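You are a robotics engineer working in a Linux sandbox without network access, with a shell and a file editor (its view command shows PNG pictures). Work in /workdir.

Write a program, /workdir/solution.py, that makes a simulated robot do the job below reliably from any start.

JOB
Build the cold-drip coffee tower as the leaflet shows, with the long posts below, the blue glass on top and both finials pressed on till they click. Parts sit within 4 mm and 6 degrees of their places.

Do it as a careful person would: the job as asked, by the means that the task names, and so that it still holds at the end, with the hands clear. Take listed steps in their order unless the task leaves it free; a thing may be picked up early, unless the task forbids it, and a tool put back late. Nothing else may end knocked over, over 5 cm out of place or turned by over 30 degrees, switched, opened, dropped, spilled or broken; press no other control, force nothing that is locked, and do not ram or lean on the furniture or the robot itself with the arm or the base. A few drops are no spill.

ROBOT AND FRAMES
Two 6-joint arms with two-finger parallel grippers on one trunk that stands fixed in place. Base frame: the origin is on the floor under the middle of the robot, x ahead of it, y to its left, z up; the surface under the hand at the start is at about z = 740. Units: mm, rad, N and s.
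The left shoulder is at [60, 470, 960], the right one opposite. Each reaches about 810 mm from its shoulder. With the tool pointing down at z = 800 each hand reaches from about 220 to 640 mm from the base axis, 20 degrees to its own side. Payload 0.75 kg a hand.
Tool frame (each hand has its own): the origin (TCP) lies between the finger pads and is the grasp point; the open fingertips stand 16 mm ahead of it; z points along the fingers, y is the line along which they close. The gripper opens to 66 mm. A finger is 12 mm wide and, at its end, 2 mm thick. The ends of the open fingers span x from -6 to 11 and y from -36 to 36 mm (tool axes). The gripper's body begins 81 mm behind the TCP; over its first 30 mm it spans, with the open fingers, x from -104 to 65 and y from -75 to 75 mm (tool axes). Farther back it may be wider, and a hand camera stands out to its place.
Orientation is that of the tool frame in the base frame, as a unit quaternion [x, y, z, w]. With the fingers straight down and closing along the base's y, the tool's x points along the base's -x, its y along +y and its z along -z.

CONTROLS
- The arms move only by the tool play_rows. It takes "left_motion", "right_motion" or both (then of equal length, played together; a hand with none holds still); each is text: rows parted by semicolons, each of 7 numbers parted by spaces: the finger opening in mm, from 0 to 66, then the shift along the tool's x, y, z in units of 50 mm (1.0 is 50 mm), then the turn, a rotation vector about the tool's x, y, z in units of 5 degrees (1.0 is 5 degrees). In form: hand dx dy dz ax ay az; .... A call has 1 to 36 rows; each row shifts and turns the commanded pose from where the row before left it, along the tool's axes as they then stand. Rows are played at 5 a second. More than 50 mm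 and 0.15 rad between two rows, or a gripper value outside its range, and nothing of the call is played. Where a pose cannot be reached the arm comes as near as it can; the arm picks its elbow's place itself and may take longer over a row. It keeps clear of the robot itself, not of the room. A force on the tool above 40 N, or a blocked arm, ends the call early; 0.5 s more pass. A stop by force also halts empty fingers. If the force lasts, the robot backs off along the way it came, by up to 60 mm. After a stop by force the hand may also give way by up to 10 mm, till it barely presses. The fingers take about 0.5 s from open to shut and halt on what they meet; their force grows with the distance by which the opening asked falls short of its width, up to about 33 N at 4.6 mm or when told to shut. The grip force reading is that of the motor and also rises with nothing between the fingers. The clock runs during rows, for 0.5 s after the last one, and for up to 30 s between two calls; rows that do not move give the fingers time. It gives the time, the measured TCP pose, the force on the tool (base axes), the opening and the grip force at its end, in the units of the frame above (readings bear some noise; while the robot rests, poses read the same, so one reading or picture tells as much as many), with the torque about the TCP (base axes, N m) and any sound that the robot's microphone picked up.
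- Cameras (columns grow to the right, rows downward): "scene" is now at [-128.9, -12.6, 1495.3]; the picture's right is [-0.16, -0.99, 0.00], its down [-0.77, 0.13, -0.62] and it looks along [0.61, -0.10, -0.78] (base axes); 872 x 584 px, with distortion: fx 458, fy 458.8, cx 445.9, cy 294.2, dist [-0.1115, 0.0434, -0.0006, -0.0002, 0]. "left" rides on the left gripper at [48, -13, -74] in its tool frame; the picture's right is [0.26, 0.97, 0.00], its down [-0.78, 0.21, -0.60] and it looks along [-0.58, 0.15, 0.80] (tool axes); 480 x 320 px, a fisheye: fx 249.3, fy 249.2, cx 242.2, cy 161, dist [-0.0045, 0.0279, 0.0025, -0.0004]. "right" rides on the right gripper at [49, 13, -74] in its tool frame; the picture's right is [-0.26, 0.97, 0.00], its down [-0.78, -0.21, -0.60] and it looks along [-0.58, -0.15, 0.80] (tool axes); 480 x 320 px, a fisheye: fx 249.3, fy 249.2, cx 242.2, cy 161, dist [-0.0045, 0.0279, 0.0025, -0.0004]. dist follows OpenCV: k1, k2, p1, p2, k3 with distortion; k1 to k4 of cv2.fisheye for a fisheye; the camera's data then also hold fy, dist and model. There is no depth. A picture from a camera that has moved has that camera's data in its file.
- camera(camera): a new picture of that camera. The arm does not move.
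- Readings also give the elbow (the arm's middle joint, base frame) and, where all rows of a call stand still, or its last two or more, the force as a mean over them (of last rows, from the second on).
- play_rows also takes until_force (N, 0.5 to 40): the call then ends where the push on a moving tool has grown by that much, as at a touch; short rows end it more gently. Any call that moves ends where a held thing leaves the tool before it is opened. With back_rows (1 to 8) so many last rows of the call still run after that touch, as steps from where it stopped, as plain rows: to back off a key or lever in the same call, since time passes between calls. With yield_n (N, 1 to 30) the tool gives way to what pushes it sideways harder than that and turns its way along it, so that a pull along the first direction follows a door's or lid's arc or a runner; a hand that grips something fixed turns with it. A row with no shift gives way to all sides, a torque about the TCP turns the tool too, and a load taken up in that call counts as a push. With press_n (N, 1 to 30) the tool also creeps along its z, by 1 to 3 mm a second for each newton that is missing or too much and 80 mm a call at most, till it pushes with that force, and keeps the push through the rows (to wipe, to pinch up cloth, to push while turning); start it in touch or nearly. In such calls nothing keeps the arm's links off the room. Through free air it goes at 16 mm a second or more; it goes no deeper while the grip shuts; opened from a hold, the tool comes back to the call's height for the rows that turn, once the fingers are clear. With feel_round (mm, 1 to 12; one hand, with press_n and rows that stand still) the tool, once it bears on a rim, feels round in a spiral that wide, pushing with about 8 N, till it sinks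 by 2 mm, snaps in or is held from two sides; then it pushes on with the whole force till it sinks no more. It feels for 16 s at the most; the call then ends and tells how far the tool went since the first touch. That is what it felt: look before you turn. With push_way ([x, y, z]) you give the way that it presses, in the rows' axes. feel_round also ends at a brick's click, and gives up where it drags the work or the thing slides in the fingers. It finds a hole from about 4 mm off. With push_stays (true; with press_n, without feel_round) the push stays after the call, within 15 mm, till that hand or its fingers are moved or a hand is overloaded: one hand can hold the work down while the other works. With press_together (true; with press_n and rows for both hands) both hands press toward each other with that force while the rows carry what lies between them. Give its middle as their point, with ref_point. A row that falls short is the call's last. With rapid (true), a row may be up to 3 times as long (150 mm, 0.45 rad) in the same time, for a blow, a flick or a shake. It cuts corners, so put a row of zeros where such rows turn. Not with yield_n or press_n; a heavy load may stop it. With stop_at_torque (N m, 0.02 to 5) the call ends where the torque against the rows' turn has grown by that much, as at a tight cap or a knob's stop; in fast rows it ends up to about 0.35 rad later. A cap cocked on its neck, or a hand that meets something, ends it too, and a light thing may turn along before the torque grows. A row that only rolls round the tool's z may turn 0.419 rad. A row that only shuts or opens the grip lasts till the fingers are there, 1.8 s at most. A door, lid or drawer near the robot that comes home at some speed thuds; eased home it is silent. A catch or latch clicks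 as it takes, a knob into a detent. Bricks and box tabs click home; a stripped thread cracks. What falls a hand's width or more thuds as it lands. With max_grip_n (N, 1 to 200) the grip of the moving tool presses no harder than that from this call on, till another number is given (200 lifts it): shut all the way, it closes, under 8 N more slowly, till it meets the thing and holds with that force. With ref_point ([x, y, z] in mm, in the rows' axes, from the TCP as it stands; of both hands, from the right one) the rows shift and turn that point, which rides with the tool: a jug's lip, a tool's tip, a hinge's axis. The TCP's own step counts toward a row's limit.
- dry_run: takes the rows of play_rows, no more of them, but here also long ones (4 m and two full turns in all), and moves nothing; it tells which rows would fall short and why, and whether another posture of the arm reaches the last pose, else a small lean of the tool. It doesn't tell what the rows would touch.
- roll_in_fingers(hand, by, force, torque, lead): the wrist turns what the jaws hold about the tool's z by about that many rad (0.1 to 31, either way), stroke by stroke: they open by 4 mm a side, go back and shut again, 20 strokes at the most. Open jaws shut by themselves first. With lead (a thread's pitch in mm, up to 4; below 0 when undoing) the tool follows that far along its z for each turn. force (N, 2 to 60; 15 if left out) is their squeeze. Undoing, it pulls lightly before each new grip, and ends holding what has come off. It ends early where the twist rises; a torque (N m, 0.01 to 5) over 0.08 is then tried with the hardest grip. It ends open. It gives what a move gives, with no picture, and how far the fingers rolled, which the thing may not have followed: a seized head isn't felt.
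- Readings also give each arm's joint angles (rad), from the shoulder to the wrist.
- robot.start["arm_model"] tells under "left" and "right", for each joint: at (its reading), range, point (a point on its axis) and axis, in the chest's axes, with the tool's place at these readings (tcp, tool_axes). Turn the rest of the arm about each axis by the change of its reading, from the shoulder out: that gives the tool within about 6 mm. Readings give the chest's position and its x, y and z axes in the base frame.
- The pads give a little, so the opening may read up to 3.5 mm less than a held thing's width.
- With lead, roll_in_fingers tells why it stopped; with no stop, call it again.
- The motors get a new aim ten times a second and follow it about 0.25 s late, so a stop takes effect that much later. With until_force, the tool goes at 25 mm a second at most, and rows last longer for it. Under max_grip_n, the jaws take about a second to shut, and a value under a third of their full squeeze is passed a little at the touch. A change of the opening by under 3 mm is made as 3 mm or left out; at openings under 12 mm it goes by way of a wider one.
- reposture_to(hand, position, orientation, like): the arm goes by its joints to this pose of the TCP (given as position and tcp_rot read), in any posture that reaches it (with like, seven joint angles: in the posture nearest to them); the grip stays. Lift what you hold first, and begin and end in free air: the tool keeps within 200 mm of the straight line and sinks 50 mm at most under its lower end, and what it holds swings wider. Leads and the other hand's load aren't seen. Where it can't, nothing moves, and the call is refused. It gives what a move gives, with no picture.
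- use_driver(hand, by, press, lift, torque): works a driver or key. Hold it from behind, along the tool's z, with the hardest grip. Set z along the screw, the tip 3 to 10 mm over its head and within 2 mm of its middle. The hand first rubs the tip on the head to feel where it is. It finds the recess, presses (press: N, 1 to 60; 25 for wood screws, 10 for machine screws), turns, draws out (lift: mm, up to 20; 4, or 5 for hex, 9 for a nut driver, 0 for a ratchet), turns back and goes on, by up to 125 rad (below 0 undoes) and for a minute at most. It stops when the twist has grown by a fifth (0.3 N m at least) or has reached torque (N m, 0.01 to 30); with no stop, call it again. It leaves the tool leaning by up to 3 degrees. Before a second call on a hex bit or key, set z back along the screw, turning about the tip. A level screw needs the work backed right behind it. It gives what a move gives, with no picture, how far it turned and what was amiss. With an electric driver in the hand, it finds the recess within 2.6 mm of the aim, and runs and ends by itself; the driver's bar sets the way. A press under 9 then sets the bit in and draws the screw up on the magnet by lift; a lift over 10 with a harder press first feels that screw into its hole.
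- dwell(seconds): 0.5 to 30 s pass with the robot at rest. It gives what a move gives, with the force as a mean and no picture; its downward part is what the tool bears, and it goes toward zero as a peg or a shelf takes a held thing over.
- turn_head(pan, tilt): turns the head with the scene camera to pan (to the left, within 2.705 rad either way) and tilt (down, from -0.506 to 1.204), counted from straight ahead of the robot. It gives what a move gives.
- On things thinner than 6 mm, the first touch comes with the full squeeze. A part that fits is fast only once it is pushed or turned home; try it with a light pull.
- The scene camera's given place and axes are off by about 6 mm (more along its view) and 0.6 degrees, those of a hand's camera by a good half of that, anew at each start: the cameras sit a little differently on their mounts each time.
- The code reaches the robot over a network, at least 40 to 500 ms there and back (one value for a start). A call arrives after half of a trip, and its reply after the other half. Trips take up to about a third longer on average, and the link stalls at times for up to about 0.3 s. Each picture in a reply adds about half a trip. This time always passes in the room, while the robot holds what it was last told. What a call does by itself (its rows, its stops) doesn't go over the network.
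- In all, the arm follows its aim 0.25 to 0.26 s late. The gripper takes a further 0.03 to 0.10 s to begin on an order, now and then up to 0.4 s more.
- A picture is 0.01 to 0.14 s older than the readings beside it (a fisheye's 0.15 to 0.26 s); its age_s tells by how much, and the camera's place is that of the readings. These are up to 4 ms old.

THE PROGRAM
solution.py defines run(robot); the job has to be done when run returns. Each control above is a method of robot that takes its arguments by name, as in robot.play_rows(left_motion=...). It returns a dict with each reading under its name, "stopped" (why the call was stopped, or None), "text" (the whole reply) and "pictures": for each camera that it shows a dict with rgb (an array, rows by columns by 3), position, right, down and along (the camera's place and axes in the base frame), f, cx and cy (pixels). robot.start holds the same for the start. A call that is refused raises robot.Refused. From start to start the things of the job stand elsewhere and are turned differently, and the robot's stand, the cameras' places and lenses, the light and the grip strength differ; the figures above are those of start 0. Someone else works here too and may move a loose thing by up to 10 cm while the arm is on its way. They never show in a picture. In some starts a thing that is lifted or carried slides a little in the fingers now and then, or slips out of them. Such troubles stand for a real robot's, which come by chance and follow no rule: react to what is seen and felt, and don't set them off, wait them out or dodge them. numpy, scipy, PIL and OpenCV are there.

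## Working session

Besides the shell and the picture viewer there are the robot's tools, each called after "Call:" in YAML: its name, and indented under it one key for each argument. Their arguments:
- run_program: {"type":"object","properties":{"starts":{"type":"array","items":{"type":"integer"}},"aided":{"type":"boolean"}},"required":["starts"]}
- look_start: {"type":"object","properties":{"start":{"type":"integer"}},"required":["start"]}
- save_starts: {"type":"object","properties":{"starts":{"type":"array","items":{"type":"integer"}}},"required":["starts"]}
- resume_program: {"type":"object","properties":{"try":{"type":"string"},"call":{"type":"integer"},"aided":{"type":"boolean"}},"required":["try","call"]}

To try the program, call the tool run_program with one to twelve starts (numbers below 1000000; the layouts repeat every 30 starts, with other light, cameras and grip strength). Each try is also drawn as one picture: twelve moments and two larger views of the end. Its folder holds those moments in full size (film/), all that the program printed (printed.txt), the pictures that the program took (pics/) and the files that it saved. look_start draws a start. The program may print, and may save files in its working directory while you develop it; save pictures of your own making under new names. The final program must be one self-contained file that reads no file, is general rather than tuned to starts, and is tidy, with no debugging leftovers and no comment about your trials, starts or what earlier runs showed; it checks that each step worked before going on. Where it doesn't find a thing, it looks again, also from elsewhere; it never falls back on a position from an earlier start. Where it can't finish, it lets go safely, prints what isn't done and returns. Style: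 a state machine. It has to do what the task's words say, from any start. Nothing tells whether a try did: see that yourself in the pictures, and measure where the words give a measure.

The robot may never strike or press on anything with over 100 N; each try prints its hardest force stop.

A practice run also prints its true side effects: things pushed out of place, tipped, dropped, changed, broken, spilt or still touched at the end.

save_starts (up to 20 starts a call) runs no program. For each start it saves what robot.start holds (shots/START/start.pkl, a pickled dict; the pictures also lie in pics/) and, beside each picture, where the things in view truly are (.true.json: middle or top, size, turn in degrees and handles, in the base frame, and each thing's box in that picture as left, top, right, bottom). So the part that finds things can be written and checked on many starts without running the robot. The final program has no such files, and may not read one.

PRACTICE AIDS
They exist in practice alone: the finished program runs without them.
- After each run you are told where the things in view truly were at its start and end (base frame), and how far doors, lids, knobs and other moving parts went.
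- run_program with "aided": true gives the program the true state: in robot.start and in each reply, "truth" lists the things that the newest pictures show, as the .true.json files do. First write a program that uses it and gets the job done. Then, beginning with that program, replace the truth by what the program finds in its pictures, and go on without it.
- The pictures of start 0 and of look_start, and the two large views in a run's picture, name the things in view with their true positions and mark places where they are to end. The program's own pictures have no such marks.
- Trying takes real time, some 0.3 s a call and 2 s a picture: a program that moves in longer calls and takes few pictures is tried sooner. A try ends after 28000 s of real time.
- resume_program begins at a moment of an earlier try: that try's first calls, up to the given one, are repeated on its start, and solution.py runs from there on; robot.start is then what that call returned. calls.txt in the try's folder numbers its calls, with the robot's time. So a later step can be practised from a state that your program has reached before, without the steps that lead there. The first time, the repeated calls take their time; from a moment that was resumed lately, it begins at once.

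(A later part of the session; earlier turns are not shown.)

```bash
cd /workdir; cat src/50_plan.py
```

```text
# ---------------------------------------------------------------- planning

RELAY = 5.0          # what an extra stop on the table counts for, in units of strain
APPROACH = 55.0      # how far from a part the hand first stops to look
HOVER = 22.0         # how far above the first possible touch a carried part first stops
TOPPLED = 0.7        # the lean from which a part counts as lying
SIGHT = unit(np.array([-0.40, -0.08, 0.91]))      # where the right hand's camera sees past the open fingers


Stance = namedtuple("Stance", "cost spin postures")
Outlook = namedtuple("Outlook", "gone added")             # parts that will have left, and points that will be taken
Plan = namedtuple("Plan", "cost part arm hold stop")      # stop: a resting place on the way, or None


class Style:
    """How a kind of part is handled.

    height and width tell where the pads take it, opening how wide they come, play how far to the side
    it may be off as it enters its seat, and lift how far it has to rise to be free of a peg or a seat.
    """

    def __init__(self, height, width, opening, play, pitch=20, slant=0, mass=0.03, lift=42):
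        self.height, self.width, self.opening, self.play, self.lift = height, width, opening, play, lift
        self.pitch, self.slant, self.mass = pitch * DEGREE, slant * DEGREE, mass


STYLES = {
    "carafe": Style(38, 60, WIDE, 2.2, pitch=30, slant=50, mass=0.12),
    "long post": Style(84, 19, 36, 1.9, pitch=30),
    "short post": Style(54, 19, 36, 1.9, pitch=30),
    "bridge": Style(12.5, 28, 44, 1.8, pitch=15),
    "amber glass": Style(46, 55, WIDE, 2.2, pitch=30, slant=50, mass=0.12),
    "blue glass": Style(60, 58, WIDE, 2.2, pitch=30, slant=50, mass=0.12),
    "filter": Style(62, 13, 32, 2.5, lift=70),
    "finial": Style(18, 21, 40, 1.6),
    "lid": Style(26, 17, 36, 1.9),
}


class Hold:
    """A way to hold a part: the tool's pose in the part's frame, and how much it is to be avoided."""

    def __init__(self, style, point, yaw, pitch, width=None, cost=0.0, shy=0.0):
        axes = heading(yaw, pitch)
        self.tool = Pose(np.asarray(point) - axes @ (PAD + shy * UP), axes)
        self.width = width or style.width
        self.opening = min(WIDE, style.opening - style.width + self.width)
        self.cost = cost + ((pitch - style.pitch) / 0.55) ** 2
        self.back = -axes.T @ heading(yaw, max(pitch, style.slant))[:, 2]

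    def beside(self, tool, back=0.0, rise=0.0):
        """The tool's pose drawn back along its way of approach, and raised."""
        return tool.shifted(back * tool.R @ self.back + rise * UP)


def holds_of(kind):
    style = STYLES[kind]
    if kind != "bridge":
        return [Hold(style, (0, 0, style.height), 0, pitch) for pitch in np.r_[0:50:10, 45:86:5] * DEGREE]
    holds = []
    for pitch in np.arange(0, 46, 15) * DEGREE:
        for flip in (0, np.pi):
            holds.append(Hold(style, (50, 0, style.height), flip, pitch))
            for angle in np.array([50, 90, 130]) * DEGREE:
                point = 29.7 * np.cos(angle), 29.7 * np.sin(angle), style.height
                holds.append(Hold(style, point, angle + flip + np.pi / 2, pitch, 11.8, 1.5 + 3 * pitch))
    return holds


def side_holds_of(kind):
    """Holds for a part that lies on its side; a thin one is taken with the very tips of the fingers."""
    style = STYLES[kind]
    return [Hold(style, (0, 0, style.height), 0, pitch, shy=max(0, 12.5 - style.width / 2))
            for pitch in np.arange(40, 91, 5) * DEGREE]


HOLDS = {kind: holds_of(kind) for kind in STYLES}
SIDE_HOLDS = {kind: side_holds_of(kind) for kind in STYLES}


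def spins_of(kind):
    """The turns about its own axis that leave a part looking the same."""
    return [Pose(R=about_z(a)) for a in np.arange(0, 360, 180 if kind == "bridge" else 12) * DEGREE]


def lift_of(part):
    """How far a part is raised straight up when it is taken."""
    return 25.0 if part.carrier is None else STYLES[part.kind].lift


def strain(q):
    """How awkward a posture is: wrist rolled far, elbow nearly straight or wrist nearly straight."""
    return ((q[3] / 1.1) ** 2 + (q[5] / 1.7) ** 2 + (max(0, 1.0 - q[2]) / 0.3) ** 2
            + (max(0, 0.45 - abs(q[4])) / 0.2) ** 2 + 0.5 * (q[4] < 0) + (max(0, q[1] - 1.1) / 0.07) ** 2)


def span(a, b):
    """Roughly how many millimetres the hand travels between two postures."""
    return np.linalg.norm((np.asarray(b) - a) * (600, 600, 450, 200, 220, 100), axis=-1)


def grow_way(start, goal, free, random):
    """Grows a tree of free steps from either end until they meet; gives the way without its detours, or None."""
    trees = [[(start, None)], [(goal, None)]]
    for attempt in range(700):
        target = start + random.random() * (goal - start) + random.normal(size=6) * (0.3, 0.35, 0.35, 0.3, 0.3, 0.3)
        target, tips = np.clip(target - (0, 0.25, 0, 0, 0, 0), *LIMITS), []
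        for tree, steps in zip(trees[::1 - 2 * (attempt % 2)], (2, 99)):
            node = tree[span(target, [q for q, _ in tree]).argmin()]
            for _ in range(steps):
                far = span(node[0], target)
                q = node[0] + (target - node[0]) * min(1, 45 / max(far, 1))
                if far < 1 or not free(node[0], q):
                    break
                node = q, node
                tree.append(node)
            tips.append(node)
            target = node[0]
        if span(tips[0][0], tips[1][0]) < 1:
            halves = [[], []]
            for half, node in zip(halves, tips[::1 - 2 * (attempt % 2)]):
                while node:
                    half.append(node[0])
                    node = node[1]
            rest, way = halves[0][::-1][1:] + halves[1][1:], [start]
            while rest:
                index = next((i for i in range(len(rest) - 1, 0, -1) if free(way[-1], rest[i])), 0)
                way, rest = way + [rest[index]], rest[index + 1:]
            return way
    return None


class Room:
    """The free space around one arm as things stand."""

    def __init__(self, world, arm, touched=None, other=None, outlook=None):
        """touched: a part that the fingers may touch; other: balls of the other arm, if not where it is now."""
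        self.arm = arm
        outlook = outlook or Outlook([], np.zeros((0, 3)))
        skins = {part: part.pose.out(part.shape.skin) for part in world.parts
                 if part.known and part is not arm.held and part not in outlook.gone}
        fixed = [world.backdrop, outlook.added]
        self.things = cKDTree(np.vstack(fixed + list(skins.values())))
        self.untouched = cKDTree(np.vstack(fixed + [skin for part, skin in skins.items() if part is not touched]))
        partner = world.other(arm)
        self.other = partner.balls(partner.q, partner.opening) if other is None else other
        self.floor = world.floor
        self.load = np.zeros((0, 3))
        if arm.held:
            skin = arm.held.shape.skin
            self.load = arm.held.local.out(skin[::1 + len(skin) // 60])

    def clearance(self, q, opening, loaded=False):
        """By how much the nearest piece of the arm, and of its load if asked, is farther from harm than it must be."""
        balls = self.arm.balls(q, opening)
        links, hand = len(LINK_RADII), len(LINK_RADII) + len(HAND_BALLS)
        if loaded and len(self.load):
            balls = np.vstack([balls, np.c_[self.arm.tool(q).out(self.load), np.full(len(self.load), 3)]])
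        centres, radii = balls[:, :3], balls[:, 3]
        x, y, z = centres.T
        gaps = np.r_[self.things.query(centres[:hand], distance_upper_bound=130)[0] - 8,
                     self.untouched.query(centres[hand:], distance_upper_bound=100)[0] - 2]
        ground = np.where(y > 570, TABLE + 180, np.where(y < -670, TABLE + 100, self.floor))
        gaps[3:] = np.minimum(gaps, z - ground - 6 * (np.arange(len(z)) < hand))[3:]
        gaps = np.minimum(gaps, np.hypot(np.maximum(x - DECK_FRONT, 0), np.maximum(z - DECK_TOP, 0)) - 10)
        column = np.hypot(np.hypot(x - 60, np.abs(y) - 470), np.maximum(z - 950, 0)) - 85
        gaps[links:] = np.minimum(gaps, column)[links:]
        for others, first in ((self.other, 0), (balls[:3], links)):
            apart = np.linalg.norm(centres[first:, None] - others[:, :3], axis=2) - others[:, 3]
            gaps[first:] = np.minimum(gaps[first:], apart.min(1, initial=999) - 15)
        return float((gaps - radii).min())

    def raised(self, q, rise):
        """The posture with the hand higher, and drawn in as far as the reach demands."""
        pose = self.arm.tool(q)
        inward = unit((self.arm.shoulder - pose.p) * (1, 1, 0))
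        for draw in (0, 0.3, 0.6, 1):
            result = self.arm.joints(pose.shifted(rise * (UP + draw * inward)), q)
            if result is not None and result[2] > min(q[2], 0.7):
                return result
        return q

    def route(self, goal, opening, random):
        """Postures by which to reach the goal, or None; near either end the margin may be as small as it is there."""
        start = self.arm.q
        ends = [(q, self.clearance(q, opening, True)) for q in (start, goal)]

        def free(a, b):
            for t in sorted(np.linspace(0, 1, 2 + int(span(a, b) / (8 + margin)))[1:], key=lambda t: abs(t - 0.6)):
                q = a + t * (b - a)
                if self.clearance(q, opening, True) < min(margin, *(gap - 2 + 0.15 * span(q, end) for end, gap in ends)):
                    return False
            return True

        for margin in (20, 12, 6):
            for first, last in sorted(product((0, 50, 110, 190), repeat=2), key=sum):
                way = [start, self.raised(start, first), self.raised(goal, last), goal]
                if all(free(a, b) for a, b in zip(way, way[1:])):
                    return way[1:]
            way = grow_way(start, goal, free, random)
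            if way:
                return way[1:]
        return None

    def stance(self, pose, kind, hold, tool, offsets):
        """The best turn of a part about its axis for the tool to be at it, and at each (back, rise) from there.

        tool is the tool's pose in the part's frame. Returns a Stance, or None.
        """
        options = []
        for spin in spins_of(kind):
            q = self.arm.joints(pose * spin * tool)
            if q is not None and abs(q[3]) < 1.45 and (pose.lean < TOPPLED or abs((pose * spin * tool).R[2, 1]) < 0.12):
                options.append((strain(q), spin, q))
        best = None
        for cost, spin, q in sorted(options, key=lambda option: option[0]):
            if best and cost > best.cost:
                break
            postures = [q] + [self.arm.joints(hold.beside(pose * spin * tool, *offset), q) for offset in offsets]
            if any(p is None or p[4] * q[4] < 0 or abs(p[4]) < 0.15 or abs(p[3]) > 1.55 for p in postures):
                continue
            gaps = [self.clearance(p, hold.opening) for p in postures]
            cost = max(map(strain, postures)) + (max(0, 20 - min(gaps[1:])) / 14) ** 2
            if min(gaps) > -0.5 and (not best or cost < best.cost):
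                best = Stance(cost, spin, postures)
        return best


class Planner:
    """Chooses arms, holds, resting places and viewpoints."""

    def __init__(self, world):
        self.world = world

    def room(self, arm, part, outlook=None):
        """The room of an arm that handles a part, supposing that the other arm makes way."""
        return Room(self.world, arm, part, np.zeros((0, 4)), outlook)

    def taking(self, room, part, hold):
        return room.stance(part.pose, part.kind, hold, hold.tool, ((APPROACH, 0), (25, 0), (0, lift_of(part))))

    def setting(self, room, part, hold, place, entry, tool=None):
        return room.stance(place, part.kind, hold, tool or hold.tool, ((0, entry + HOVER), (25, 0), (APPROACH, 0)))

    def costs(self, part, holds, stance_of, outlook):
        """For each arm and hold that has a stance its cost, the cheapest first."""
        rooms = [self.room(arm, part, outlook) for arm in self.world.arms]
        found = [((room.arm, hold), stance.cost + hold.cost / 2) for room in rooms for hold in holds[part.kind]
                 if (stance := stance_of(room, hold))]
        return dict(sorted(found, key=lambda entry: entry[1]))

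    def takings(self, part, outlook=None):
        holds = SIDE_HOLDS if part.kind != "bridge" and part.pose.lean > TOPPLED else HOLDS
        return self.costs(part, holds, lambda room, hold: self.taking(room, part, hold), outlook)

    def settings(self, part, seat, entry, outlook=None):
        return self.costs(part, HOLDS, lambda room, hold: self.setting(room, part, hold, seat, entry), outlook)

    def transfer(self, part, takings, settings):
        """The cheapest way to bring a part to a seat, or None.

        Where no hold suits both ends, the part is first set down on the table, to be taken anew.
        """
        plans = [Plan(takings[key] + settings[key], part, *key, None) for key in takings if key in settings]
        if min((plan.cost for plan in plans), default=99) > RELAY + min(settings.values(), default=0):
            plans.append(self.shunt(part, takings, settings))
        return min(filter(None, plans), key=lambda plan: plan.cost, default=None)

    def shunt(self, part, takings, settings, outlook=None, shun=None):
        """The best way to set a part down where it can then be taken for its seat, or None."""
        if not takings or not settings:
            return None
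        plans = []
        rooms = [{arm: self.room(arm, part, when) for arm in self.world.arms} for when in (None, outlook)]
        for spot in self.resting_places(part, next(iter(takings))[0], next(iter(settings))[0], shun):
            ends = []
            for table, room in zip((takings, settings), rooms):
                options = ((table[arm, hold] + hold.cost / 2 + found.cost, arm, hold) for arm, hold in table
                           if (found := self.setting(room[arm], part, hold, spot, 0)))
                ends.append(min(islice(options, 3), key=lambda end: end[0], default=None))
            if all(ends):
                plans.append(Plan(RELAY + 0.5 * ends[0][0] + ends[1][0], part, *ends[0][1:], spot))
        return min(plans, key=lambda plan: plan.cost, default=None)

    def way_down(self, part, arm, hold):
        """The best resting place for a part as it is held, or None."""
        room = self.room(arm, part)
        options = [(stance.cost, spot) for spot in self.resting_places(part, arm, arm)
                   if (stance := self.setting(room, part, hold, spot, 0, part.local.inverse()))]
        return min(options, key=lambda option: option[0], default=(0, None))[1]

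    def unblock(self, part, loose):
        """The best way to move aside a neighbour that keeps the hands from a part, or None."""
        plans, now = [], min(self.takings(part).values(), default=99)
        for other in loose:
            if other is not part and other.kind in STYLES and length((other.pose.p - part.pose.p)[:2]) < 200:
                later = min(self.takings(part, Outlook([other], np.zeros((0, 3)))).values(), default=99)
                takings = self.takings(other) if later < now - 2 * RELAY else {}
                plan = self.shunt(other, takings, takings, shun=part)
                if plan:
                    plans.append(plan._replace(cost=plan.cost + later))
        return min(plans, key=lambda plan: plan.cost, default=None)

    def resting_places(self, part, giver, taker, shun=None):
        """A few free places on the table that suit both arms, well away from a part that is to be shunned."""
        world = self.world
        others = cKDTree(np.vstack([world.backdrop] + [other.pose.out(other.shape.skin) for other in world.parts
                                                       if other.known and other is not part])[:, :2])
        footprint = part.shape.skin[:: 1 + len(part.shape.skin) // 40] * (1, 1, 0)
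        places = []
        for yaw in np.arange(0, 180, 45 if part.kind == "bridge" else 180) * DEGREE:
            points = world.bare_table[:, None] + footprint @ about_z(yaw).T
            gaps = others.query(points[..., :2])[0].min(1)
            overhang = cKDTree(world.bare_table).query(points)[0].max(1)
            costs = (np.maximum(0, 85 - gaps) / 25) ** 2 + 99 * ((gaps < 28) | (overhang > 25))
            if shun:
                costs += 99 * (np.linalg.norm(world.bare_table - shun.pose.p, axis=1) < 200)
            for arm in (giver, taker):
                costs += ((np.linalg.norm((world.bare_table - arm.shoulder)[:, :2], axis=1) - 500) / 120) ** 2
            for _ in range(2 if part.kind == "bridge" else 5):
                best = costs.argmin()
                if costs[best] < 99:
                    places.append(Pose(world.bare_table[best], about_z(yaw)))
                costs[np.linalg.norm(world.bare_table - world.bare_table[best], axis=1) < 60] = 99
        return places

    def viewpoints(self, room, points, distance, pitch, across=None, margin=20):
        """Postures from which the arm's camera sees the points, the best first; across is another line of sight."""
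        arm, middle, options = room.arm, np.mean(points, 0), []
        for swing in np.arange(-75, 76, 15) * DEGREE:
            for lean in np.arange(-20, 61, 10) * DEGREE:
                axes = heading(arm.bearing(middle) + swing, lean)
                sight = axes @ (SIGHT * (1, arm.side, 1))
                for far in distance * np.array([1, 1.25, 1.55, 2, 2.6]):
                    q = arm.joints(Pose(middle - far * sight - axes @ arm.camera.mount.p, axes))
                    if q is not None and abs(q[3]) < 1.45:
                        cost = 0.4 * strain(q) + ((lean - pitch) / 0.35) ** 2 + 3 * (far / distance - 1)
                        if across is not None:
                            cost += 4 * (unit(sight[:2]) @ unit(across[:2])) ** 2
                        options.append((cost, q, middle - far * sight))
        found = []
        things = [(part.shape, part.pose) for part in self.world.parts if part.known and not part.carrier in self.world.arms]
        for cost, q, eye in sorted(options, key=lambda option: option[0]):
            if len(found) >= 5 and cost > min(c for c, _ in found) or len(found) > 40:
                break
            if room.clearance(q, WIDE) > margin:
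                far = np.linalg.norm(points - eye, axis=1)
                hidden = screened(eye, points, room.other) | (cast_all(things, eye, unit(points - eye))[0] < far - 25)
                found.append((cost + 10 * hidden.mean(), q))
        return [q for _, q in sorted(found, key=lambda option: option[0])]
```

```bash
cd /workdir; sed -n 1,300p src/60_job.py
```

```text
# ---------------------------------------------------------------- the tower

Step = namedtuple("Step", "kind height entry")      # entry: how far above its seat the part may first touch
LOWER = PLATE + LONG                                # undersides of the bridges, above the table
UPPER = LOWER + BRIDGE + SHORT
STEPS = [Step("carafe", PLATE, 7),
         *[Step("long post", PLATE, PIN)] * 2,
         Step("bridge", LOWER, LONG_TENON),
         Step("amber glass", LOWER + BRIDGE - FOOT, FOOT),
         Step("filter", LOWER + BRIDGE - FOOT + 3, 56),
         *[Step("short post", LOWER + BRIDGE, LONG_TENON - BRIDGE)] * 2,
         Step("bridge", UPPER, SHORT_TENON),
         *[Step("finial", UPPER + BRIDGE, SHORT_TENON - BRIDGE)] * 2,
         Step("blue glass", UPPER + BRIDGE - FOOT, FOOT),
         Step("lid", UPPER + BRIDGE - FOOT + 72.1, 8)]
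PAIRED = ("long post", "short post", "finial")


class Tower:
    """The parts that stand on the base, in the leaflet's order, and the seat of the next one."""

    def __init__(self, base):
        self.base, self.built, self.clicked = base, [], set()

    @property
    def step(self):
        return STEPS[len(self.built)]

    @property
    def kind(self):
        return self.step.kind

    def open_sides(self):
        if self.kind not in PAIRED:
            return [0]
        return [side for side in (-1, 1) if not any(part.kind == self.kind and part.local.p[0] * side > 0
                                                    for part in self.built)]

    def place(self, side):
        """The next part's place by the leaflet, in the base's frame."""
        return Pose((side * SPAN, 0, self.step.height))

    def seats(self, part, side):
        """Whether the part sits in the next place."""
        return (part.kind == self.kind and part.carrier is self.base and not part.doubted and part.local.lean < 5 * DEGREE
                and np.hypot(*offset_of(part, part.local, self.place(side))) < 3.5)

    def fast(self, part):
        return part.kind != "finial" or part in self.clicked

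    def admit(self, part):
        """Counts a part as built if it is home in an open place."""
        home = self.fast(part) and any(self.seats(part, side) for side in self.open_sides())
        self.built += [part] * home
        return home

    def outlook(self, kind, loose):
        """How things will stand when the last part of a kind has its turn, with its seat and entry."""
        kinds = [step.kind for step in STEPS]
        last = max(number for number, other in enumerate(kinds) if other == kind)
        poses = [self.base.pose * Pose((SPAN * (other in PAIRED) * (-1) ** number, 0, height))
                 for number, (other, height, _) in enumerate(STEPS)]
        added = [poses[number].out(SHAPES[kinds[number]].skin) for number in range(len(self.built), last)]
        gone = [part for part in loose if part.kind in STYLES and part.kind not in kinds[last:]]
        return Outlook(gone, np.vstack(added + [np.zeros((0, 3))])), poses[last], STEPS[last].entry

    def seat(self, side):
        """The next part's pose that suits the parts below it, as they stand."""
        seat = self.place(side)
        posts = sorted([part for part in self.built if "post" in part.kind and part.kind != self.kind][-2:],
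                       key=lambda part: part.local.p[0])
        tips = [part.local.out(part.shape.high * UP) for part in posts]
        if self.kind == "bridge":
            seat.p[:2], span = (tips[0] + tips[1])[:2] / 2, tips[1] - tips[0]
            seat.R = about_z(np.arctan2(span[1], span[0]))
        elif self.kind in ("short post", "finial"):
            seat.p[:2] = tips[side > 0][:2]
        elif tips:
            seat.p[:2] = [part for part in self.built if part.kind not in PAIRED][-1].local.p[:2]
        return self.base.pose * seat


def offset_of(part, pose, seat):
    """How far a part at this pose lies beside the seat (a bridge at its worse hole), and how far above it."""
    if part.kind != "bridge":
        return length((pose.p - seat.p)[:2]), pose.p[2] - seat.p[2]
    holes = np.array([[-SPAN, 0, 0], [SPAN, 0, 0]])
    misses = pose.out(holes) - seat.out(holes * np.sign(pose.R[:, 0] @ seat.R[:, 0]))
    return np.linalg.norm(misses[:, :2], axis=1).max(), misses[:, 2].max()


# ---------------------------------------------------------------- the job

IN_HAND = np.array([1.5, 0.4, 1.5, 0.015, 0.05, 0.015])      # how a part may settle in the fingers
SEATED = np.array([0.8, 0.8, 1.5, 0.012, 0.012, 0.006])      # how a part may settle on its seat
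SLID = np.array([6, 0.5, 6, 0.04, 0.2, 0.04])                # how it may slide in them
ASTRAY = np.array([3, 3, 5, 0.1, 0.1, 0.05])                 # how a part may lean or hang on a peg or a seat
CLICK = "snap"                                                # what the microphone makes of a finial going home
STRADDLE = 8.5                                                # the opening at which both fingers bear on a finial's top
SETBACKS = 8                                                  # troubles with one part before the job is given up


class Job:
    """The state machine: each state is a method that does its work and returns the next state."""

    def __init__(self, robot):
        self.robot = robot
        self.world = World(robot.start)
        self.planner = Planner(self.world)
        self.tower = Tower(self.world.base)
        self.servos = {arm: Servo(robot, self.world, arm) for arm in self.world.arms}
        self.part = self.arm = self.hold = self.stop = self.spin = self.side = None
        self.setbacks = self.tries = 0
        self.last_seen = self.centre()

    def run(self):
        state = self.survey
        while state:
            try:
                state = state()
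            except (Trouble, self.robot.Refused) as trouble:
                print("trouble:", trouble)
                self.setbacks += 1
                state = self.give_up if self.setbacks > SETBACKS else self.recover

    # ------------------------------------------------------------ states

    def survey(self):
        """Finds the parts with the head's camera, then lets each hand find its own true place among them."""
        world = self.world
        self.robot.turn_head(pan=-0.1, tilt=0.88)
        for arm in world.arms:
            self.park(arm)
        view = self.snap(world.head)
        self.search(view, world.head, {})
        world.fit(view, world.head)
        world.map_table(view)
        for arm in world.arms:
            near = np.array([260, -200.0 * arm.side, TABLE])
            for target, distance, pitch in ((near + (170, 0, 0), 330, 0), (near, 240, 0), (self.centre(), 220, 40)):
                self.view_from(arm, target[None], distance, pitch * DEGREE)
                self.scan(arm.camera)
            arm.calibrated = True
            self.park(arm)
        return self.take_stock

    def take_stock(self):
        """Checks that the loose parts are where they were, and finds those that are not."""
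        if len(self.tower.built) == len(STEPS):
            return self.finish
        if any(map(self.tower.admit, self.loose())):
            return self.take_stock
        self.scan(self.world.head)
        return self.comb if self.world.missing else self.look_ahead

    def comb(self):
        """Looks for missing parts with the arms out of the way, then with the hands' cameras from place to place."""
        world = self.world
        for arm in world.arms:
            self.park(arm)
        self.scan(world.head)
        spots = [np.array([x, y, TABLE]) for x in (230, 430, 620) for y in (-480, -300, -120, 60, 240, 420)]
        for spot in [self.last_seen, *sorted(spots, key=lambda spot: length(spot - self.last_seen))]:
            for arm in sorted(world.arms, key=lambda arm: length(arm.shoulder - spot))[:1 + (spot is self.last_seen)]:
                if not world.missing:
                    return self.take_stock
                if self.view_from(arm, spot[None], 260, 15 * DEGREE):
                    self.scan(arm.camera)
        if world.missing:
            self.setbacks += SETBACKS // 2
            raise Trouble("cannot find the " + ", ".join(part.kind for part in world.missing))
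        return self.take_stock

    def look_ahead(self):
        """Moves aside a part that the growing tower would bar from the hands."""
        planner, tower, loose = self.planner, self.tower, self.loose()
        for part in loose:
            if part.kind in STYLES and part.carrier is not tower.base and length((part.pose.p - tower.base.pose.p)[:2]) < 260:
                outlook, seat, entry = tower.outlook(part.kind, loose)
                later = min(planner.takings(part, outlook).values(), default=99)
                takings, plan = planner.takings(part) if later > RELAY else {}, None
                if min(takings.values(), default=99) < later - RELAY:
                    plan = planner.shunt(part, takings, planner.settings(part, seat, entry, outlook), outlook)
                elif later == 99:
                    plan = planner.unblock(part, loose)
                if plan:
                    return self.begin(plan)
        return self.choose

    def choose(self):
        """Picks the part, arm and hold for the next step; of two seats the harder one comes first."""
        planner, tower, options = self.planner, self.tower, []
        parts = [part for part in self.loose() if part.kind == tower.kind]
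        takings = {part: planner.takings(part) for part in [part for part in parts if part.carrier is tower.base] or parts}
        for side in tower.open_sides():
            settings = planner.settings(next(iter(takings)), tower.seat(side), tower.step.entry)
            plans = [plan for part in takings if (plan := planner.transfer(part, takings[part], settings))]
            if plans:
                options.append((min(settings.values()), min(plans, key=lambda plan: plan.cost), side))
        if options:
            return self.begin(*max(options, key=lambda option: option[0])[1:])
        for part in takings:
            if plan := planner.unblock(part, self.loose()):
                return self.begin(plan)
        raise Trouble(f"no way to bring the {tower.kind} to its seat")

    def begin(self, plan, side=None):
        _, self.part, self.arm, self.hold, self.stop = plan
        self.side, self.spin, self.tries = side, None, 0
        return self.approach

    def approach(self):
        """Brings the open fingers round the part, looking at it on the way."""
        part, arm, hold, servo = self.part, self.arm, self.hold, self.servos[self.arm]
        stance = self.planner.taking(self.planner.room(arm, part), part, hold)
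        self.travel(arm, stance.postures[1], hold.opening, stance.postures)
        for back in (25, 0):
            believed = part.pose.p
            if self.find_near(part, arm.camera, ASTRAY if part.carrier else on_table(6, 0.15)) < AGREES:
                self.doubt(part)
            if part.doubted or length(part.pose.p - believed) > 12:
                raise Trouble(f"the {part.kind} is not where it was")
            target = hold.beside(part.pose * stance.spin * hold.tool, back)
            servo.line(target, stride=14)
        if length(target.p - arm.pose.p) > 1.5:
            servo.line(target, stride=5)
        return self.grasp

    def grasp(self):
        """Shuts the fingers, lifts the part straight up and sees how it lies in them."""
        part, arm, servo = self.part, self.arm, self.servos[self.arm]
        servo.fingers(0)
        if not self.holding():
            self.doubt(part)
            raise Trouble(f"the fingers missed the {part.kind}")
        if part.carrier:
            part.carrier.loosen(on_table(1, 0.01))
        rise = lift_of(part)
        part.put(centred(arm.pose.inverse() * part.pose, arm.pad, part.kind), IN_HAND, arm)
        arm.held, servo.heard = part, ""
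        servo.lag.load(STYLES[part.kind].mass)
        servo.line(arm.pose.shifted(rise * UP), stride=9)
        self.watch(arm)
        return self.carry

    def carry(self):
        """Brings the part above its seat, with the other hand's camera watching from the side."""
        part, arm, observer = self.part, self.arm, self.world.other(self.arm)
        stance = self.stance()
        if not stance:
            raise Trouble(f"the {part.kind} cannot be set down as it is held")
        self.spin = stance.spin
        posted = not self.stop and self.post(observer, stance.postures)
        posted &= not self.travel(arm, stance.postures[1], 0, stance.postures)
        part.loosen(IN_HAND)
        if not self.stop and not posted:
            self.post(observer, stance.postures)
        return self.set_down if self.stop else self.align

    def set_down(self):
        """Stands the part on the table."""
        for height in (6, -1):
            self.watch(self.arm)
            self.servos[self.arm].line(self.tool_at(height), stride=7, learn=height > 0)
        self.let_go(Pose(self.stop.p + (self.part.pose.p - self.stop.p) * (1, 1, 0), (self.stop * self.spin).R),
                    on_table(2, 0.02), None)
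        return self.take_stock

    def align(self):
        """Lowers the part to just above the first touch, until it is true to its seat."""
        servo, hover = self.servos[self.arm], self.entry() + 7
        self.watch(*self.world.arms)
        for way in [[hover]] + 3 * [[hover + 14, hover]]:
            servo.line(*map(self.tool_at, way), stride=6, still=2)
            self.watch(*self.world.arms)
            if self.offset()[0] < STYLES[self.part.kind].play:
                break
        return self.insert

    def insert(self):
        """Tries the part a little way into its seat, and if it goes, all the way."""
        stages = [(self.entry() - 8, self.entry() - 3)] * (self.entry() > 10)
        for height, enough in stages + [(-2.0, 3.0)]:
            if not self.sink(height, enough) and not self.sink(height - 5, enough):
                return self.withdraw
        return self.press if self.part.kind == "finial" else self.release

    def withdraw(self):
        """Lifts a part that has not gone in, for another try."""
        self.tries += 1
        if self.tries % 4 == 0:
            raise Trouble(f"the {self.part.kind} does not go in")
        self.servos[self.arm].line(self.arm.pose.shifted(
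            (self.entry() + HOVER - self.offset()[1]) * UP), stride=6, learn=False)
        self.jostle()
        return self.align

    def press(self):
        """Presses the held finial down until it clicks, or slides in the fingers."""
```

```bash
cd /workdir; sed -n 300,600p src/60_job.py; cat dev/tail.py
```

```text
        """Presses the held finial down until it clicks, or slides in the fingers."""
        self.bear_down(self.arm.pose, (12, 19, 25, 31, 36))
        return self.release

    def release(self):
        self.let_go(self.tower.place(self.side) * self.spin, SEATED, self.world.base)
        self.tries = 0
        return self.inspect if self.tower.fast(self.part) else self.tamp

    def tamp(self):
        """Presses a finial that has not clicked with the ends of both fingers, each time a little elsewhere."""
        part, arm, servo = self.part, self.arm, self.servos[self.arm]
        if self.find_near(part, arm.camera, ASTRAY) < AGREES or not self.tower.seats(part, self.side):
            return self.inspect
        axes, servo.grip = arm.pose.R, STRADDLE
        nail = NAIL + (1.2 * ((self.tries + 1) % 3 - 1), arm.pad[1], 0)
        for rise in (12, 0):
            touch = Pose(part.pose.out(part.shape.high * UP) - axes @ nail, axes)
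            servo.line(touch.shifted(rise * UP), stride=3 + 0.6 * rise, learn=rise > 0, still=2)
            for watcher in self.world.arms * (rise > 0):
                self.look(watcher.camera)
        self.bear_down(touch, (10, 18, 25, 31, 37, 43))
        self.let_go(part.local, SEATED, self.world.base)
        self.tries += 1
        return self.inspect if self.tower.fast(part) or self.tries == 6 else self.tamp

    def inspect(self):
        """Checks with the hands' cameras that the part is home."""
        part, shares = self.part, []
        for arm in (self.arm, self.world.other(self.arm)):
            shares.append(self.find_near(part, arm.camera, ASTRAY))
            if shares[-1] > 0.7 and self.tower.seats(part, self.side):
                break
        if max(shares) < AGREES:
            self.doubt(part)
        if not self.tower.admit(part):
            raise Trouble(f"the {part.kind} is not home")
        self.setbacks = 0
        return self.take_stock

    def recover(self):
        """Works out what has become of the part in hand, and frees the hand to go on from there."""
        part, arm = self.part, self.arm
        if not arm:
            return self.take_stock if self.world.bare_table is not None else self.survey
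        if arm.held and self.holding():
            return self.regain
        if arm.held:
            self.last_seen = np.r_[part.pose.p[:2], TABLE]
            part.anchor = part.carrier = arm.held = None
            self.servos[arm].lag.load(0)
        self.servos[arm].fingers(max(self.hold.opening, arm.opening))
        self.arm = None
        if Room(self.world, arm).clearance(arm.q, arm.opening) < 15:
            self.servos[arm].line(self.hold.beside(arm.pose, 40), stride=10)
        return self.take_stock

    def regain(self):
        """Lifts the held part clear and tries again with it; if that has failed before, by way of the table."""
        part, arm = self.part, self.arm
        beside, above = self.offset() if self.spin else (99, 0)
        if beside < 30 and above < self.entry() + HOVER - 5:
            self.servos[arm].line(arm.pose.shifted((self.entry() + HOVER - above) * UP), stride=6, learn=False)
        self.jostle()
        self.find_near(part, arm.camera, SLID)
        if self.stop or self.setbacks % 2 == 0 or not self.stance():
            self.stop = self.planner.way_down(part, arm, self.hold)
            if not self.stop:
                raise Trouble(f"no place to set the {part.kind} down")
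        return self.carry

    def finish(self):
        for arm in self.world.arms:
            self.park(arm)
        print("the tower is built")

    def give_up(self):
        """Sets down what is held, clears the hands away and tells what is left undone."""
        for attempt in (self.put_away, *(partial(self.park, arm) for arm in self.world.arms)):
            try:
                attempt()
            except (Trouble, self.robot.Refused) as trouble:
                print("trouble:", trouble)
        print("not done:", ", ".join(step.kind for step in STEPS[len(self.tower.built):]) or "parking the arms")

    def put_away(self):
        if self.arm and self.arm.held and self.holding():
            self.stop = self.planner.way_down(self.part, self.arm, self.hold)
            if self.stop:
                self.carry()
                self.set_down()

    # ------------------------------------------------------------ looking

    def snap(self, camera):
        return self.world.open_view(camera, self.robot.camera(camera=camera.name)["pictures"][camera.name])

    def look(self, camera):
        view = self.snap(camera)
        return view, self.world.fit(view, camera)

    def scan(self, camera):
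        view, shares = self.look(camera)
        self.search(view, camera, shares)

    def search(self, view, camera, shares):
        """Searches a view for the loose parts that are missing, or that it does not show where they should be."""
        world, tower = self.world, self.tower
        for part in self.loose():
            part.doubted &= shares.get(part, 0) < 0.6
            if part in world.missing or shares.get(part, 1) < AGREES:
                rests = [standing(part.kind), toppled(part.kind)][:1 + (part in world.missing and self.setbacks > 0)]
                if any(world.find(part, view, camera, poses) for poses in rests if poses):
                    world.fit(view, camera, world.group(part))
                elif part.anchor is None and part.kind == tower.kind and self.setbacks:
                    self.search_seats(part, view, camera)

    def search_seats(self, part, view, camera):
        """Looks whether a lost part has fallen into its seat."""
        for side in self.tower.open_sides():
            part.put(self.tower.place(side), SEATED, self.world.base)
            if self.world.seek(part, view, camera, 0, ASTRAY) > 0.6:
                return
        part.anchor = part.carrier = None

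    def find_near(self, part, camera, sigmas):
        """Looks at a part, and if it does not show well, round about it; tells the share of its outline found."""
        view, shares = self.look(camera)
        if shares.get(part, 1) < 0.62:
            return self.world.seek(part, view, camera, shares[part], sigmas)
        return shares.get(part, 0)

    def doubt(self, part):
        part.doubted, self.last_seen = True, part.pose.out(part.shape.middle)

    def watch(self, *arms):
        """Looks at the held part, the holding hand first."""
        shares = [self.find_near(self.part, arm.camera, SLID) for arm in sorted(arms, key=lambda arm: not arm.held)]
        if not self.holding():
            raise Trouble(f"the {self.part.kind} has left the fingers")
        if max(shares) < AGREES:
            raise Trouble(f"the {self.part.kind} is not seen in the fingers")

    def view_from(self, arm, points, distance, pitch, across=None, busy=()):
        """Takes the arm to where its camera sees the points, clear of the busy postures of the other arm."""
        other = self.world.other(arm)
        for balls in (np.vstack([other.balls(q, WIDE) for q in (other.q, *busy)]), None):
            for goal in self.planner.viewpoints(Room(self.world, arm, other=balls), points, distance, pitch, across)[:3]:
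                if self.go(arm, goal, WIDE):
                    return True
            if busy:
                break
            self.park(other)
        return False

    def post(self, observer, busy):
        """Sets the other hand to watch the joint that is being made, across the holding hand's own view."""
        seat = self.goal().shifted(self.entry() * UP)
        points = seat.out([(x, 0, z) for z in (-5, 15) for x in ((-SPAN, SPAN) if self.part.kind == "bridge" else (0,))])
        across = seat.p - (self.arm.tool(busy[0]) * self.arm.camera.local).p
        return self.view_from(observer, points, 190 if self.part.kind == "bridge" else 150, 35 * DEGREE, across, busy)

    # ------------------------------------------------------------ moving

    def go(self, arm, goal, opening):
        """Takes the arm to a posture if there is a free way, slowly where it is narrow."""
        room = Room(self.world, arm)
        width = arm.opening if arm.held else max(opening, arm.opening)
        way = room.route(goal, width, self.world.random)
        if way:
            self.servos[arm].grip = opening
            self.servos[arm].follow(way, lambda q: np.clip(8 + room.clearance(q, width, True), 14, 45), still=2)
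        return bool(way)

    def travel(self, arm, goal, opening, busy=()):
        """Takes the arm to a posture; tells whether the other arm had to make way, for it or for the busy postures."""
        other = self.world.other(arm)
        mine, theirs = np.vstack([arm.balls(q, WIDE) for q in (goal, *busy)]), other.balls(other.q, other.opening)
        apart = np.linalg.norm(mine[:, None, :3] - theirs[:, :3], axis=2) - mine[:, 3:] - theirs[:, 3]
        if apart.min() > 22 and self.go(arm, goal, opening):
            return False
        self.park(other)
        if not self.go(arm, goal, opening):
            raise Trouble(f"no free way for the {arm.name} arm")
        return True

    def park(self, arm):
        point = np.array([230, -520.0 * arm.side, 1020])
        goal = arm.joints(Pose(point, heading(arm.bearing(point), 0)))
        if np.abs(goal - arm.q).max() > 0.1 and not self.go(arm, goal, WIDE):
            raise Trouble(f"no free way back for the {arm.name} arm")

    def sink(self, height, enough):
        """Lowers the held part towards a height above its seat; tells whether it has come low enough."""
        self.servos[self.arm].line(self.tool_at(height), stride=5, learn=False, still=2)
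        self.jostle()
        self.watch(*self.world.arms)
        return self.offset()[1] < enough

    def bear_down(self, touch, forces):
        """Pushes down from the touch with one force after another until there is a click or the hand slides away."""
        arm, servo, drift = self.arm, self.servos[self.arm], np.zeros(3)
        try:
            for newtons in forces:
                if CLICK in servo.heard or length(touch.p - arm.pose.p) > 4.5:
                    break
                servo.push(touch.shifted(-drift), newtons)
                drift += 0.6 * (arm.pose.p - touch.p) * (1, 1, 0)
            servo.push(arm.pose, 0)
        except Trouble as trouble:
            print("trouble:", trouble)
        self.jostle()
        if CLICK in servo.heard:
            self.tower.clicked.add(self.part)

    def let_go(self, pose, sigmas, carrier):
        """Opens the fingers and draws the hand back from the part, which is then believed at this pose."""
        arm, servo = self.arm, self.servos[self.arm]
        servo.fingers(self.hold.opening)
        arm.held = None
        servo.lag.load(0)
        self.part.put(pose, sigmas, carrier)
        servo.line(self.hold.beside(arm.pose, APPROACH), stride=14, still=2)

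    # ------------------------------------------------------------ reckoning

    def loose(self):
        return [part for part in self.world.parts if part not in self.tower.built]

    def centre(self):
        return self.world.base.pose.p if self.world.base.known else np.array([480.0, -60.0, TABLE])

    def goal(self):
        return self.stop or self.tower.seat(self.side)

    def entry(self):
        return 0.0 if self.stop else self.tower.step.entry

    def stance(self):
        """How the arm would stand with the held part at its goal."""
        return self.planner.setting(self.planner.room(self.arm, self.part), self.part, self.hold, self.goal(),
                                    self.entry(), self.part.local.inverse())

    def tool_at(self, height):
        """The tool's pose that has the held part this far above its goal."""
        return (self.goal() * self.spin * self.part.local.inverse()).shifted(height * UP)

    def offset(self):
        return offset_of(self.part, self.part.pose, self.goal())

    def holding(self):
        return -8 < self.arm.opening - self.hold.width < 4

    def jostle(self):
        """Allows for what a touch may have done to the held part and to the tower."""
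        self.part.loosen(IN_HAND * 0.7)
        self.world.base.loosen(on_table(0.3, 0.002))
        for part in self.tower.built:
            part.loosen(SEATED * (0.2, 0.2, 0, 0.2, 0.2, 0.2))


def centred(pose, pad, kind):
    """A part's pose in the tool frame once the fingers have drawn it square between them."""
    axes = pose.R[:, [2, 0] if kind == "bridge" else [2]].T
    twist = np.zeros(6)
    for axis in axes:
        if abs(axis[1]) < 0.2:
            twist[3:] -= axis[1] * unit(np.cross(axis, (0, 1, 0)))
    pose = Pose(pad).nudged(twist) * Pose(-pad) * pose
    return pose if kind == "bridge" else pose.shifted((0, pad[1] - pose.p[1], 0))


def run(robot):
    Job(robot).run()

# ======== development only
import pickle,time,os,traceback
np.set_printoptions(precision=1,suppress=True,linewidth=200)
OUT=open('out.txt','w')
def say(*a): _print(*a,file=OUT,flush=True)
_print=print
def print(*a): _print(*a);say('##',*a)
class Proxy:
    def __init__(s,robot):
        s.robot=robot;s.start=robot.start;s.Refused=robot.Refused;s.n=0;s.truth=None;s.clock=0;s.last=None
    def __getattr__(s,name):
        def call(**k):
            r=getattr(s.robot,name)(**k);s.n+=1
            if r.get('truth') is not None: s.truth=r['truth']
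            s.clock=r.get('clock',s.clock)
            if name!='camera': s.last=r
            ex={a:v for a,v in r.items() if not a.startswith(('left_','right_','chest','head','text','truth','pictures','clock','stops so','taken')) and 'allow' not in a and v is not None}
            if ex: say('   extra',s.n,ex)
            return r
        return call
def state_of(j):
    w=j.world;B=w.parts+w.arms;ix=lambda b:None if b is None else B.index(b);pr=lambda p:None if p is None else (p.p,p.R)
    return dict(mean=w.belief.mean.copy(),cov=w.belief.cov.copy(),parts=[(pr(p.anchor),ix(p.carrier)) for p in w.parts],
        arms=[(a.q,a.opening,ix(a.held),a.calibrated,pr(a.camera.mount),a.camera.white) for a in w.arms],told=[(pr(a.camera.told),a.camera.count) for a in w.arms],head=(pr(w.head.given),w.head.white),doubted=[p.doubted for p in w.parts],clicked=[ix(p) for p in j.tower.clicked],more=(j.setbacks,j.tries,j.last_seen,[v.heard for v in j.servos.values()]),
        built=[ix(p) for p in j.tower.built],servos=[(pr(v.aim),v.grip,v.way,(v.lag.belief.mean.copy(),v.lag.belief.cov.copy())) for v in j.servos.values()],
        job=(ix(j.part),ix(j.arm),j.hold and (HOLDS[j.part.kind]+SIDE_HOLDS[j.part.kind]).index(j.hold),pr(j.stop),pr(j.spin),j.side))
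def restore(j,S):
    w=j.world;B=w.parts+w.arms;ob=lambda i:None if i is None else B[i];po=lambda p:None if p is None else Pose(*p)
    w.belief.mean,w.belief.cov=S['mean'].copy(),S['cov'].copy()
    for p,(a,c) in zip(w.parts,S['parts']): p.anchor,p.carrier=po(a),ob(c)
    for a,(q,o,h,c,m,wh) in zip(w.arms,S['arms']): a.q,a.opening,a.held,a.calibrated,a.camera.mount,a.camera.white=q,o,ob(h),c,po(m),wh
    w.head.given,w.head.white=po(S['head'][0]),S['head'][1];j.tower.built=[ob(i) for i in S['built']]
    for v,(a,g,way,lead) in zip(j.servos.values(),S['servos']): v.aim,v.grip,v.way,(v.lag.belief.mean,v.lag.belief.cov)=po(a),g,way,lead
    p,a,h,st,sp,j.side=S['job'];j.part,j.arm,j.stop,j.spin=ob(p),ob(a),po(st),po(sp);j.hold=None if h is None else (HOLDS[j.part.kind]+SIDE_HOLDS[j.part.kind])[h]
    for v in j.servos.values(): b=v.lag.belief;b.mean,b.cov=b.mean[:20].copy(),b.cov[:20,:20].copy()
    for a,(t,c) in zip(w.arms,S.get('told',[])): a.camera.told,a.camera.count=po(t),c
    for p,d in zip(w.parts,S.get('doubted',[])): p.doubted=d
    j.tower.clicked={ob(i) for i in S.get('clicked',[])}
    if 'more' in S:
        j.setbacks,j.tries,j.last_seen,H=S['more']
        for v,h in zip(j.servos.values(),H): v.heard=h
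    if 'backdrop' in S: w.backdrop,w.bare_table=S['backdrop'],S['bare']
def keep(name,obj):
    os.makedirs('dump',exist_ok=True);pickle.dump(obj,open('dump/'+name+'.pkl','wb'))
STATES='survey take_stock comb look_ahead choose approach grasp carry set_down align insert withdraw press tamp release inspect recover regain finish give_up'.split()
_follow=Servo.follow
MOVES=[]
_send=Servo.send
def send(s,poses,**k):
    q0=s.arm.q.copy();a0=s.aim
    try: _send(s,poses,**k)
    finally: MOVES.append(dict(n=s.robot.n,arm=s.arm.name,q0=q0,q=s.arm.q.copy(),aim0=(a0.p,a0.R),poses=[(p.p,p.R) for p in poses],way=s.way.copy(),held=s.arm.held and s.arm.held.kind,opt=k,F=s.robot.last.get(s.arm.name+'_wrist_force'),T=s.robot.last.get(s.arm.name+'_wrist_torque')))
Servo.send=send
def follow(s,postures,*a,**k):
    try: _follow(s,postures,*a,**k)
    finally:
        MOVES[-1]['goal']=postures[-1];want=s.arm.tool(postures[-1]);r=s.robot.last;h=s.arm.name
        say('   %d %.0fs mv %s to %s err %s dq %s F %s w %.1f g %.0f'%(s.robot.n,s.robot.clock,h[0].upper(),want.p.round(),s.arm.pose.p-want.p,((s.arm.q-postures[-1])*1e3).round().astype(int),np.round(r.get(h+'_wrist_force',0)).astype(int),s.arm.opening,s.arm.squeeze))
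Servo.follow=follow
_seek=World.seek
def seek(w,part,view,cam,share,sig):
    p0=part.pose;r=_seek(w,part,view,cam,share,sig);t=p0.twist_to(part.pose)
    if r>share: say('      seek %s %d -> %d moved %s turned %.1f'%(part.kind,100*share,100*r,t[:3],np.degrees(length(t[3:]))))
    return r
World.seek=seek
_find=World.find
def find(w,part,view,cam,rests):
    was=part.known and part.pose.p;r=_find(w,part,view,cam,rests)
    if w.bare_table is not None: say('      find',part.kind,len(rests),'was',was,'->',r and (part.pose.p,round(np.degrees(part.pose.lean))))
    return r
World.find=find
_push=Servo.push;PUSH=[]
def push(s,t,n):
    try: _push(s,t,n)
    finally:
        f=unit(t.R[:,2]*(1,1,0));A=np.array([f,np.cross(UP,f),UP])
        if n and not PUSH: PUSH.append(t.p)
        T=[u for u in s.robot.truth or [] if u['centre'][2]>820 and length(np.array(u['centre'][:2])-t.p[:2])<45]
        if len(PUSH)<2: PUSH.append({u['name']:np.array(u['centre']) for u in T})
        o=PUSH[0] if len(PUSH)==2 else t.p
        say('   %d push %d'%(s.robot.n,n),'aim',A@(t.p-o),'at',A@(s.arm.pose.p-o),'F',A@s.robot.last[s.arm.name+'_wrist_force'],'w',s.arm.opening,' '.join('%s%s/%d'%(u['name'][0],(A@(u['centre']-PUSH[-1].get(u['name'],0))).round().astype(int),u['tilt']) for u in T))
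        if not n: PUSH.clear()
Servo.push=push
class Dev(Job):
    def __init__(s,robot):
        super().__init__(robot)
        for n in STATES+[n for n in MORE if hasattr(s,n)]:
            if hasattr(s,n): setattr(s,n,s.wrap(n,getattr(s,n)))
    def wrap(s,n,f):
        def g():
            if len(s.tower.built)>=STOP_AT and n=='take_stock': return None
            info=''
            if n=='approach': info='%s %s pitch %.0f w %.0f side %s stop %s at %s'%(s.part.kind,s.arm.name,np.degrees(np.arccos(-s.hold.tool.R[2,2])),s.hold.width,s.side,s.stop and s.stop.p,s.part.pose.p)
            say('%s [%d] call %d t %.0f real %.0f %s'%(n.upper(),len(s.tower.built),s.robot.n,s.robot.clock,time.time()-T0,info))
            keep('s%03d_%s'%(s.robot.n,n),dict(state_of(s),backdrop=s.world.backdrop,bare=s.world.bare_table))
            r=f()
            if n=='survey':
                for a in s.world.arms: say('  ',a.name,'offsets',s.world.belief.mean[a.offsets]*1e3,'pad',a.pad)
                say('  ',[(p.kind[:5],p.pose.p[:2].round().tolist()) if p.known else p.kind for p in s.world.parts])
            if n=='inspect' and s.part.known: say('   seated',s.part.kind,s.part.local.p-s.tower_place.p,'lean %.1f'%np.degrees(s.part.local.lean))
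            return r
        return g
    def let_go(s,*a,**k):
        s.tower_place=s.tower.place(s.side or 0);return super().let_go(*a,**k)
    def snap(s,cam):
        S=state_of(s);v=super().snap(cam);keep('v%03d'%s.robot.n,dict(S,cam=cam.name,truth=s.robot.truth));return v
    def look(s,cam,*a,**k):
        v,sh=super().look(cam,*a,**k);n=s.robot.n;p=s.part;t=''
        if p is not None and p.known:
            t='%s %d'%(p.kind[:5],100*sh.get(p,-.01))
            if p.carrier in s.world.arms and s.spin is not None and len(s.tower.built)<13:
                g=s.goal();M=p.motion()-s.world.base.motion();M=lever(-p.pose.p)@M;sg=np.sqrt(np.diag(M@s.world.belief.cov@M.T))
                t+=' off %s (%.1f) sig %s lean %.1f inhand %s'%(p.pose.p-g.p,offset_of(p,p.pose,g)[0],sg[:3],np.degrees(p.pose.lean),(p.local*s.hold.tool).p if p.kind=='bridge' else p.local.out((0,0,STYLES[p.kind].height))-s.arm.pad)
            T=[u for u in s.robot.truth or [] if NAMES.get(u['name'])==p.kind]
            if T:
                c=p.pose.out(p.shape.middle);u=min(T,key=lambda u:length(u['centre']-c));t+=' | err %s tilt %s'%(c-u['centre'],u['tilt'])
        bad={b:x for b,x in sh.items() if x<.6}
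        say('   %d look %s %s | mean %d of %d %s'%(n,cam.name[0].upper(),t,100*np.mean(list(sh.values()) or [0]),len(sh),fmt(bad)))
        if OVERLAYS: os.makedirs('ov',exist_ok=True);cv2.imwrite('ov/%03d.jpg'%n,overlay(s.world,v,cam,1 if cam.name=='scene' else 2,str(n)),[1,88])
        return v,sh
MORE=[];STOP_AT=99;OVERLAYS=True;RESUME=None;T0=time.time()
def run(robot):
    try:
        p=Proxy(robot)
        if RESUME:
            d,name=RESUME;p.start=pickle.load(open('/workdir/runs/%s/dump/start.pkl'%d,'rb'));j=Dev(p);p.n=int(name[1:4]);restore(j,pickle.load(open('/workdir/runs/%s/dump/%s.pkl'%(d,name),'rb')))
            j.survey=getattr(j,name[5:]);j.tower_place=j.tower.place(j.side or 0)
        else: j=Dev(p)
        keep('start',p.start);j.run()
    except Exception: say(traceback.format_exc());raise
    finally: keep('moves',MOVES)
    say('END real %.0f'%(time.time()-T0),os.getcwd(),os.path.exists('/workdir/src'))
```

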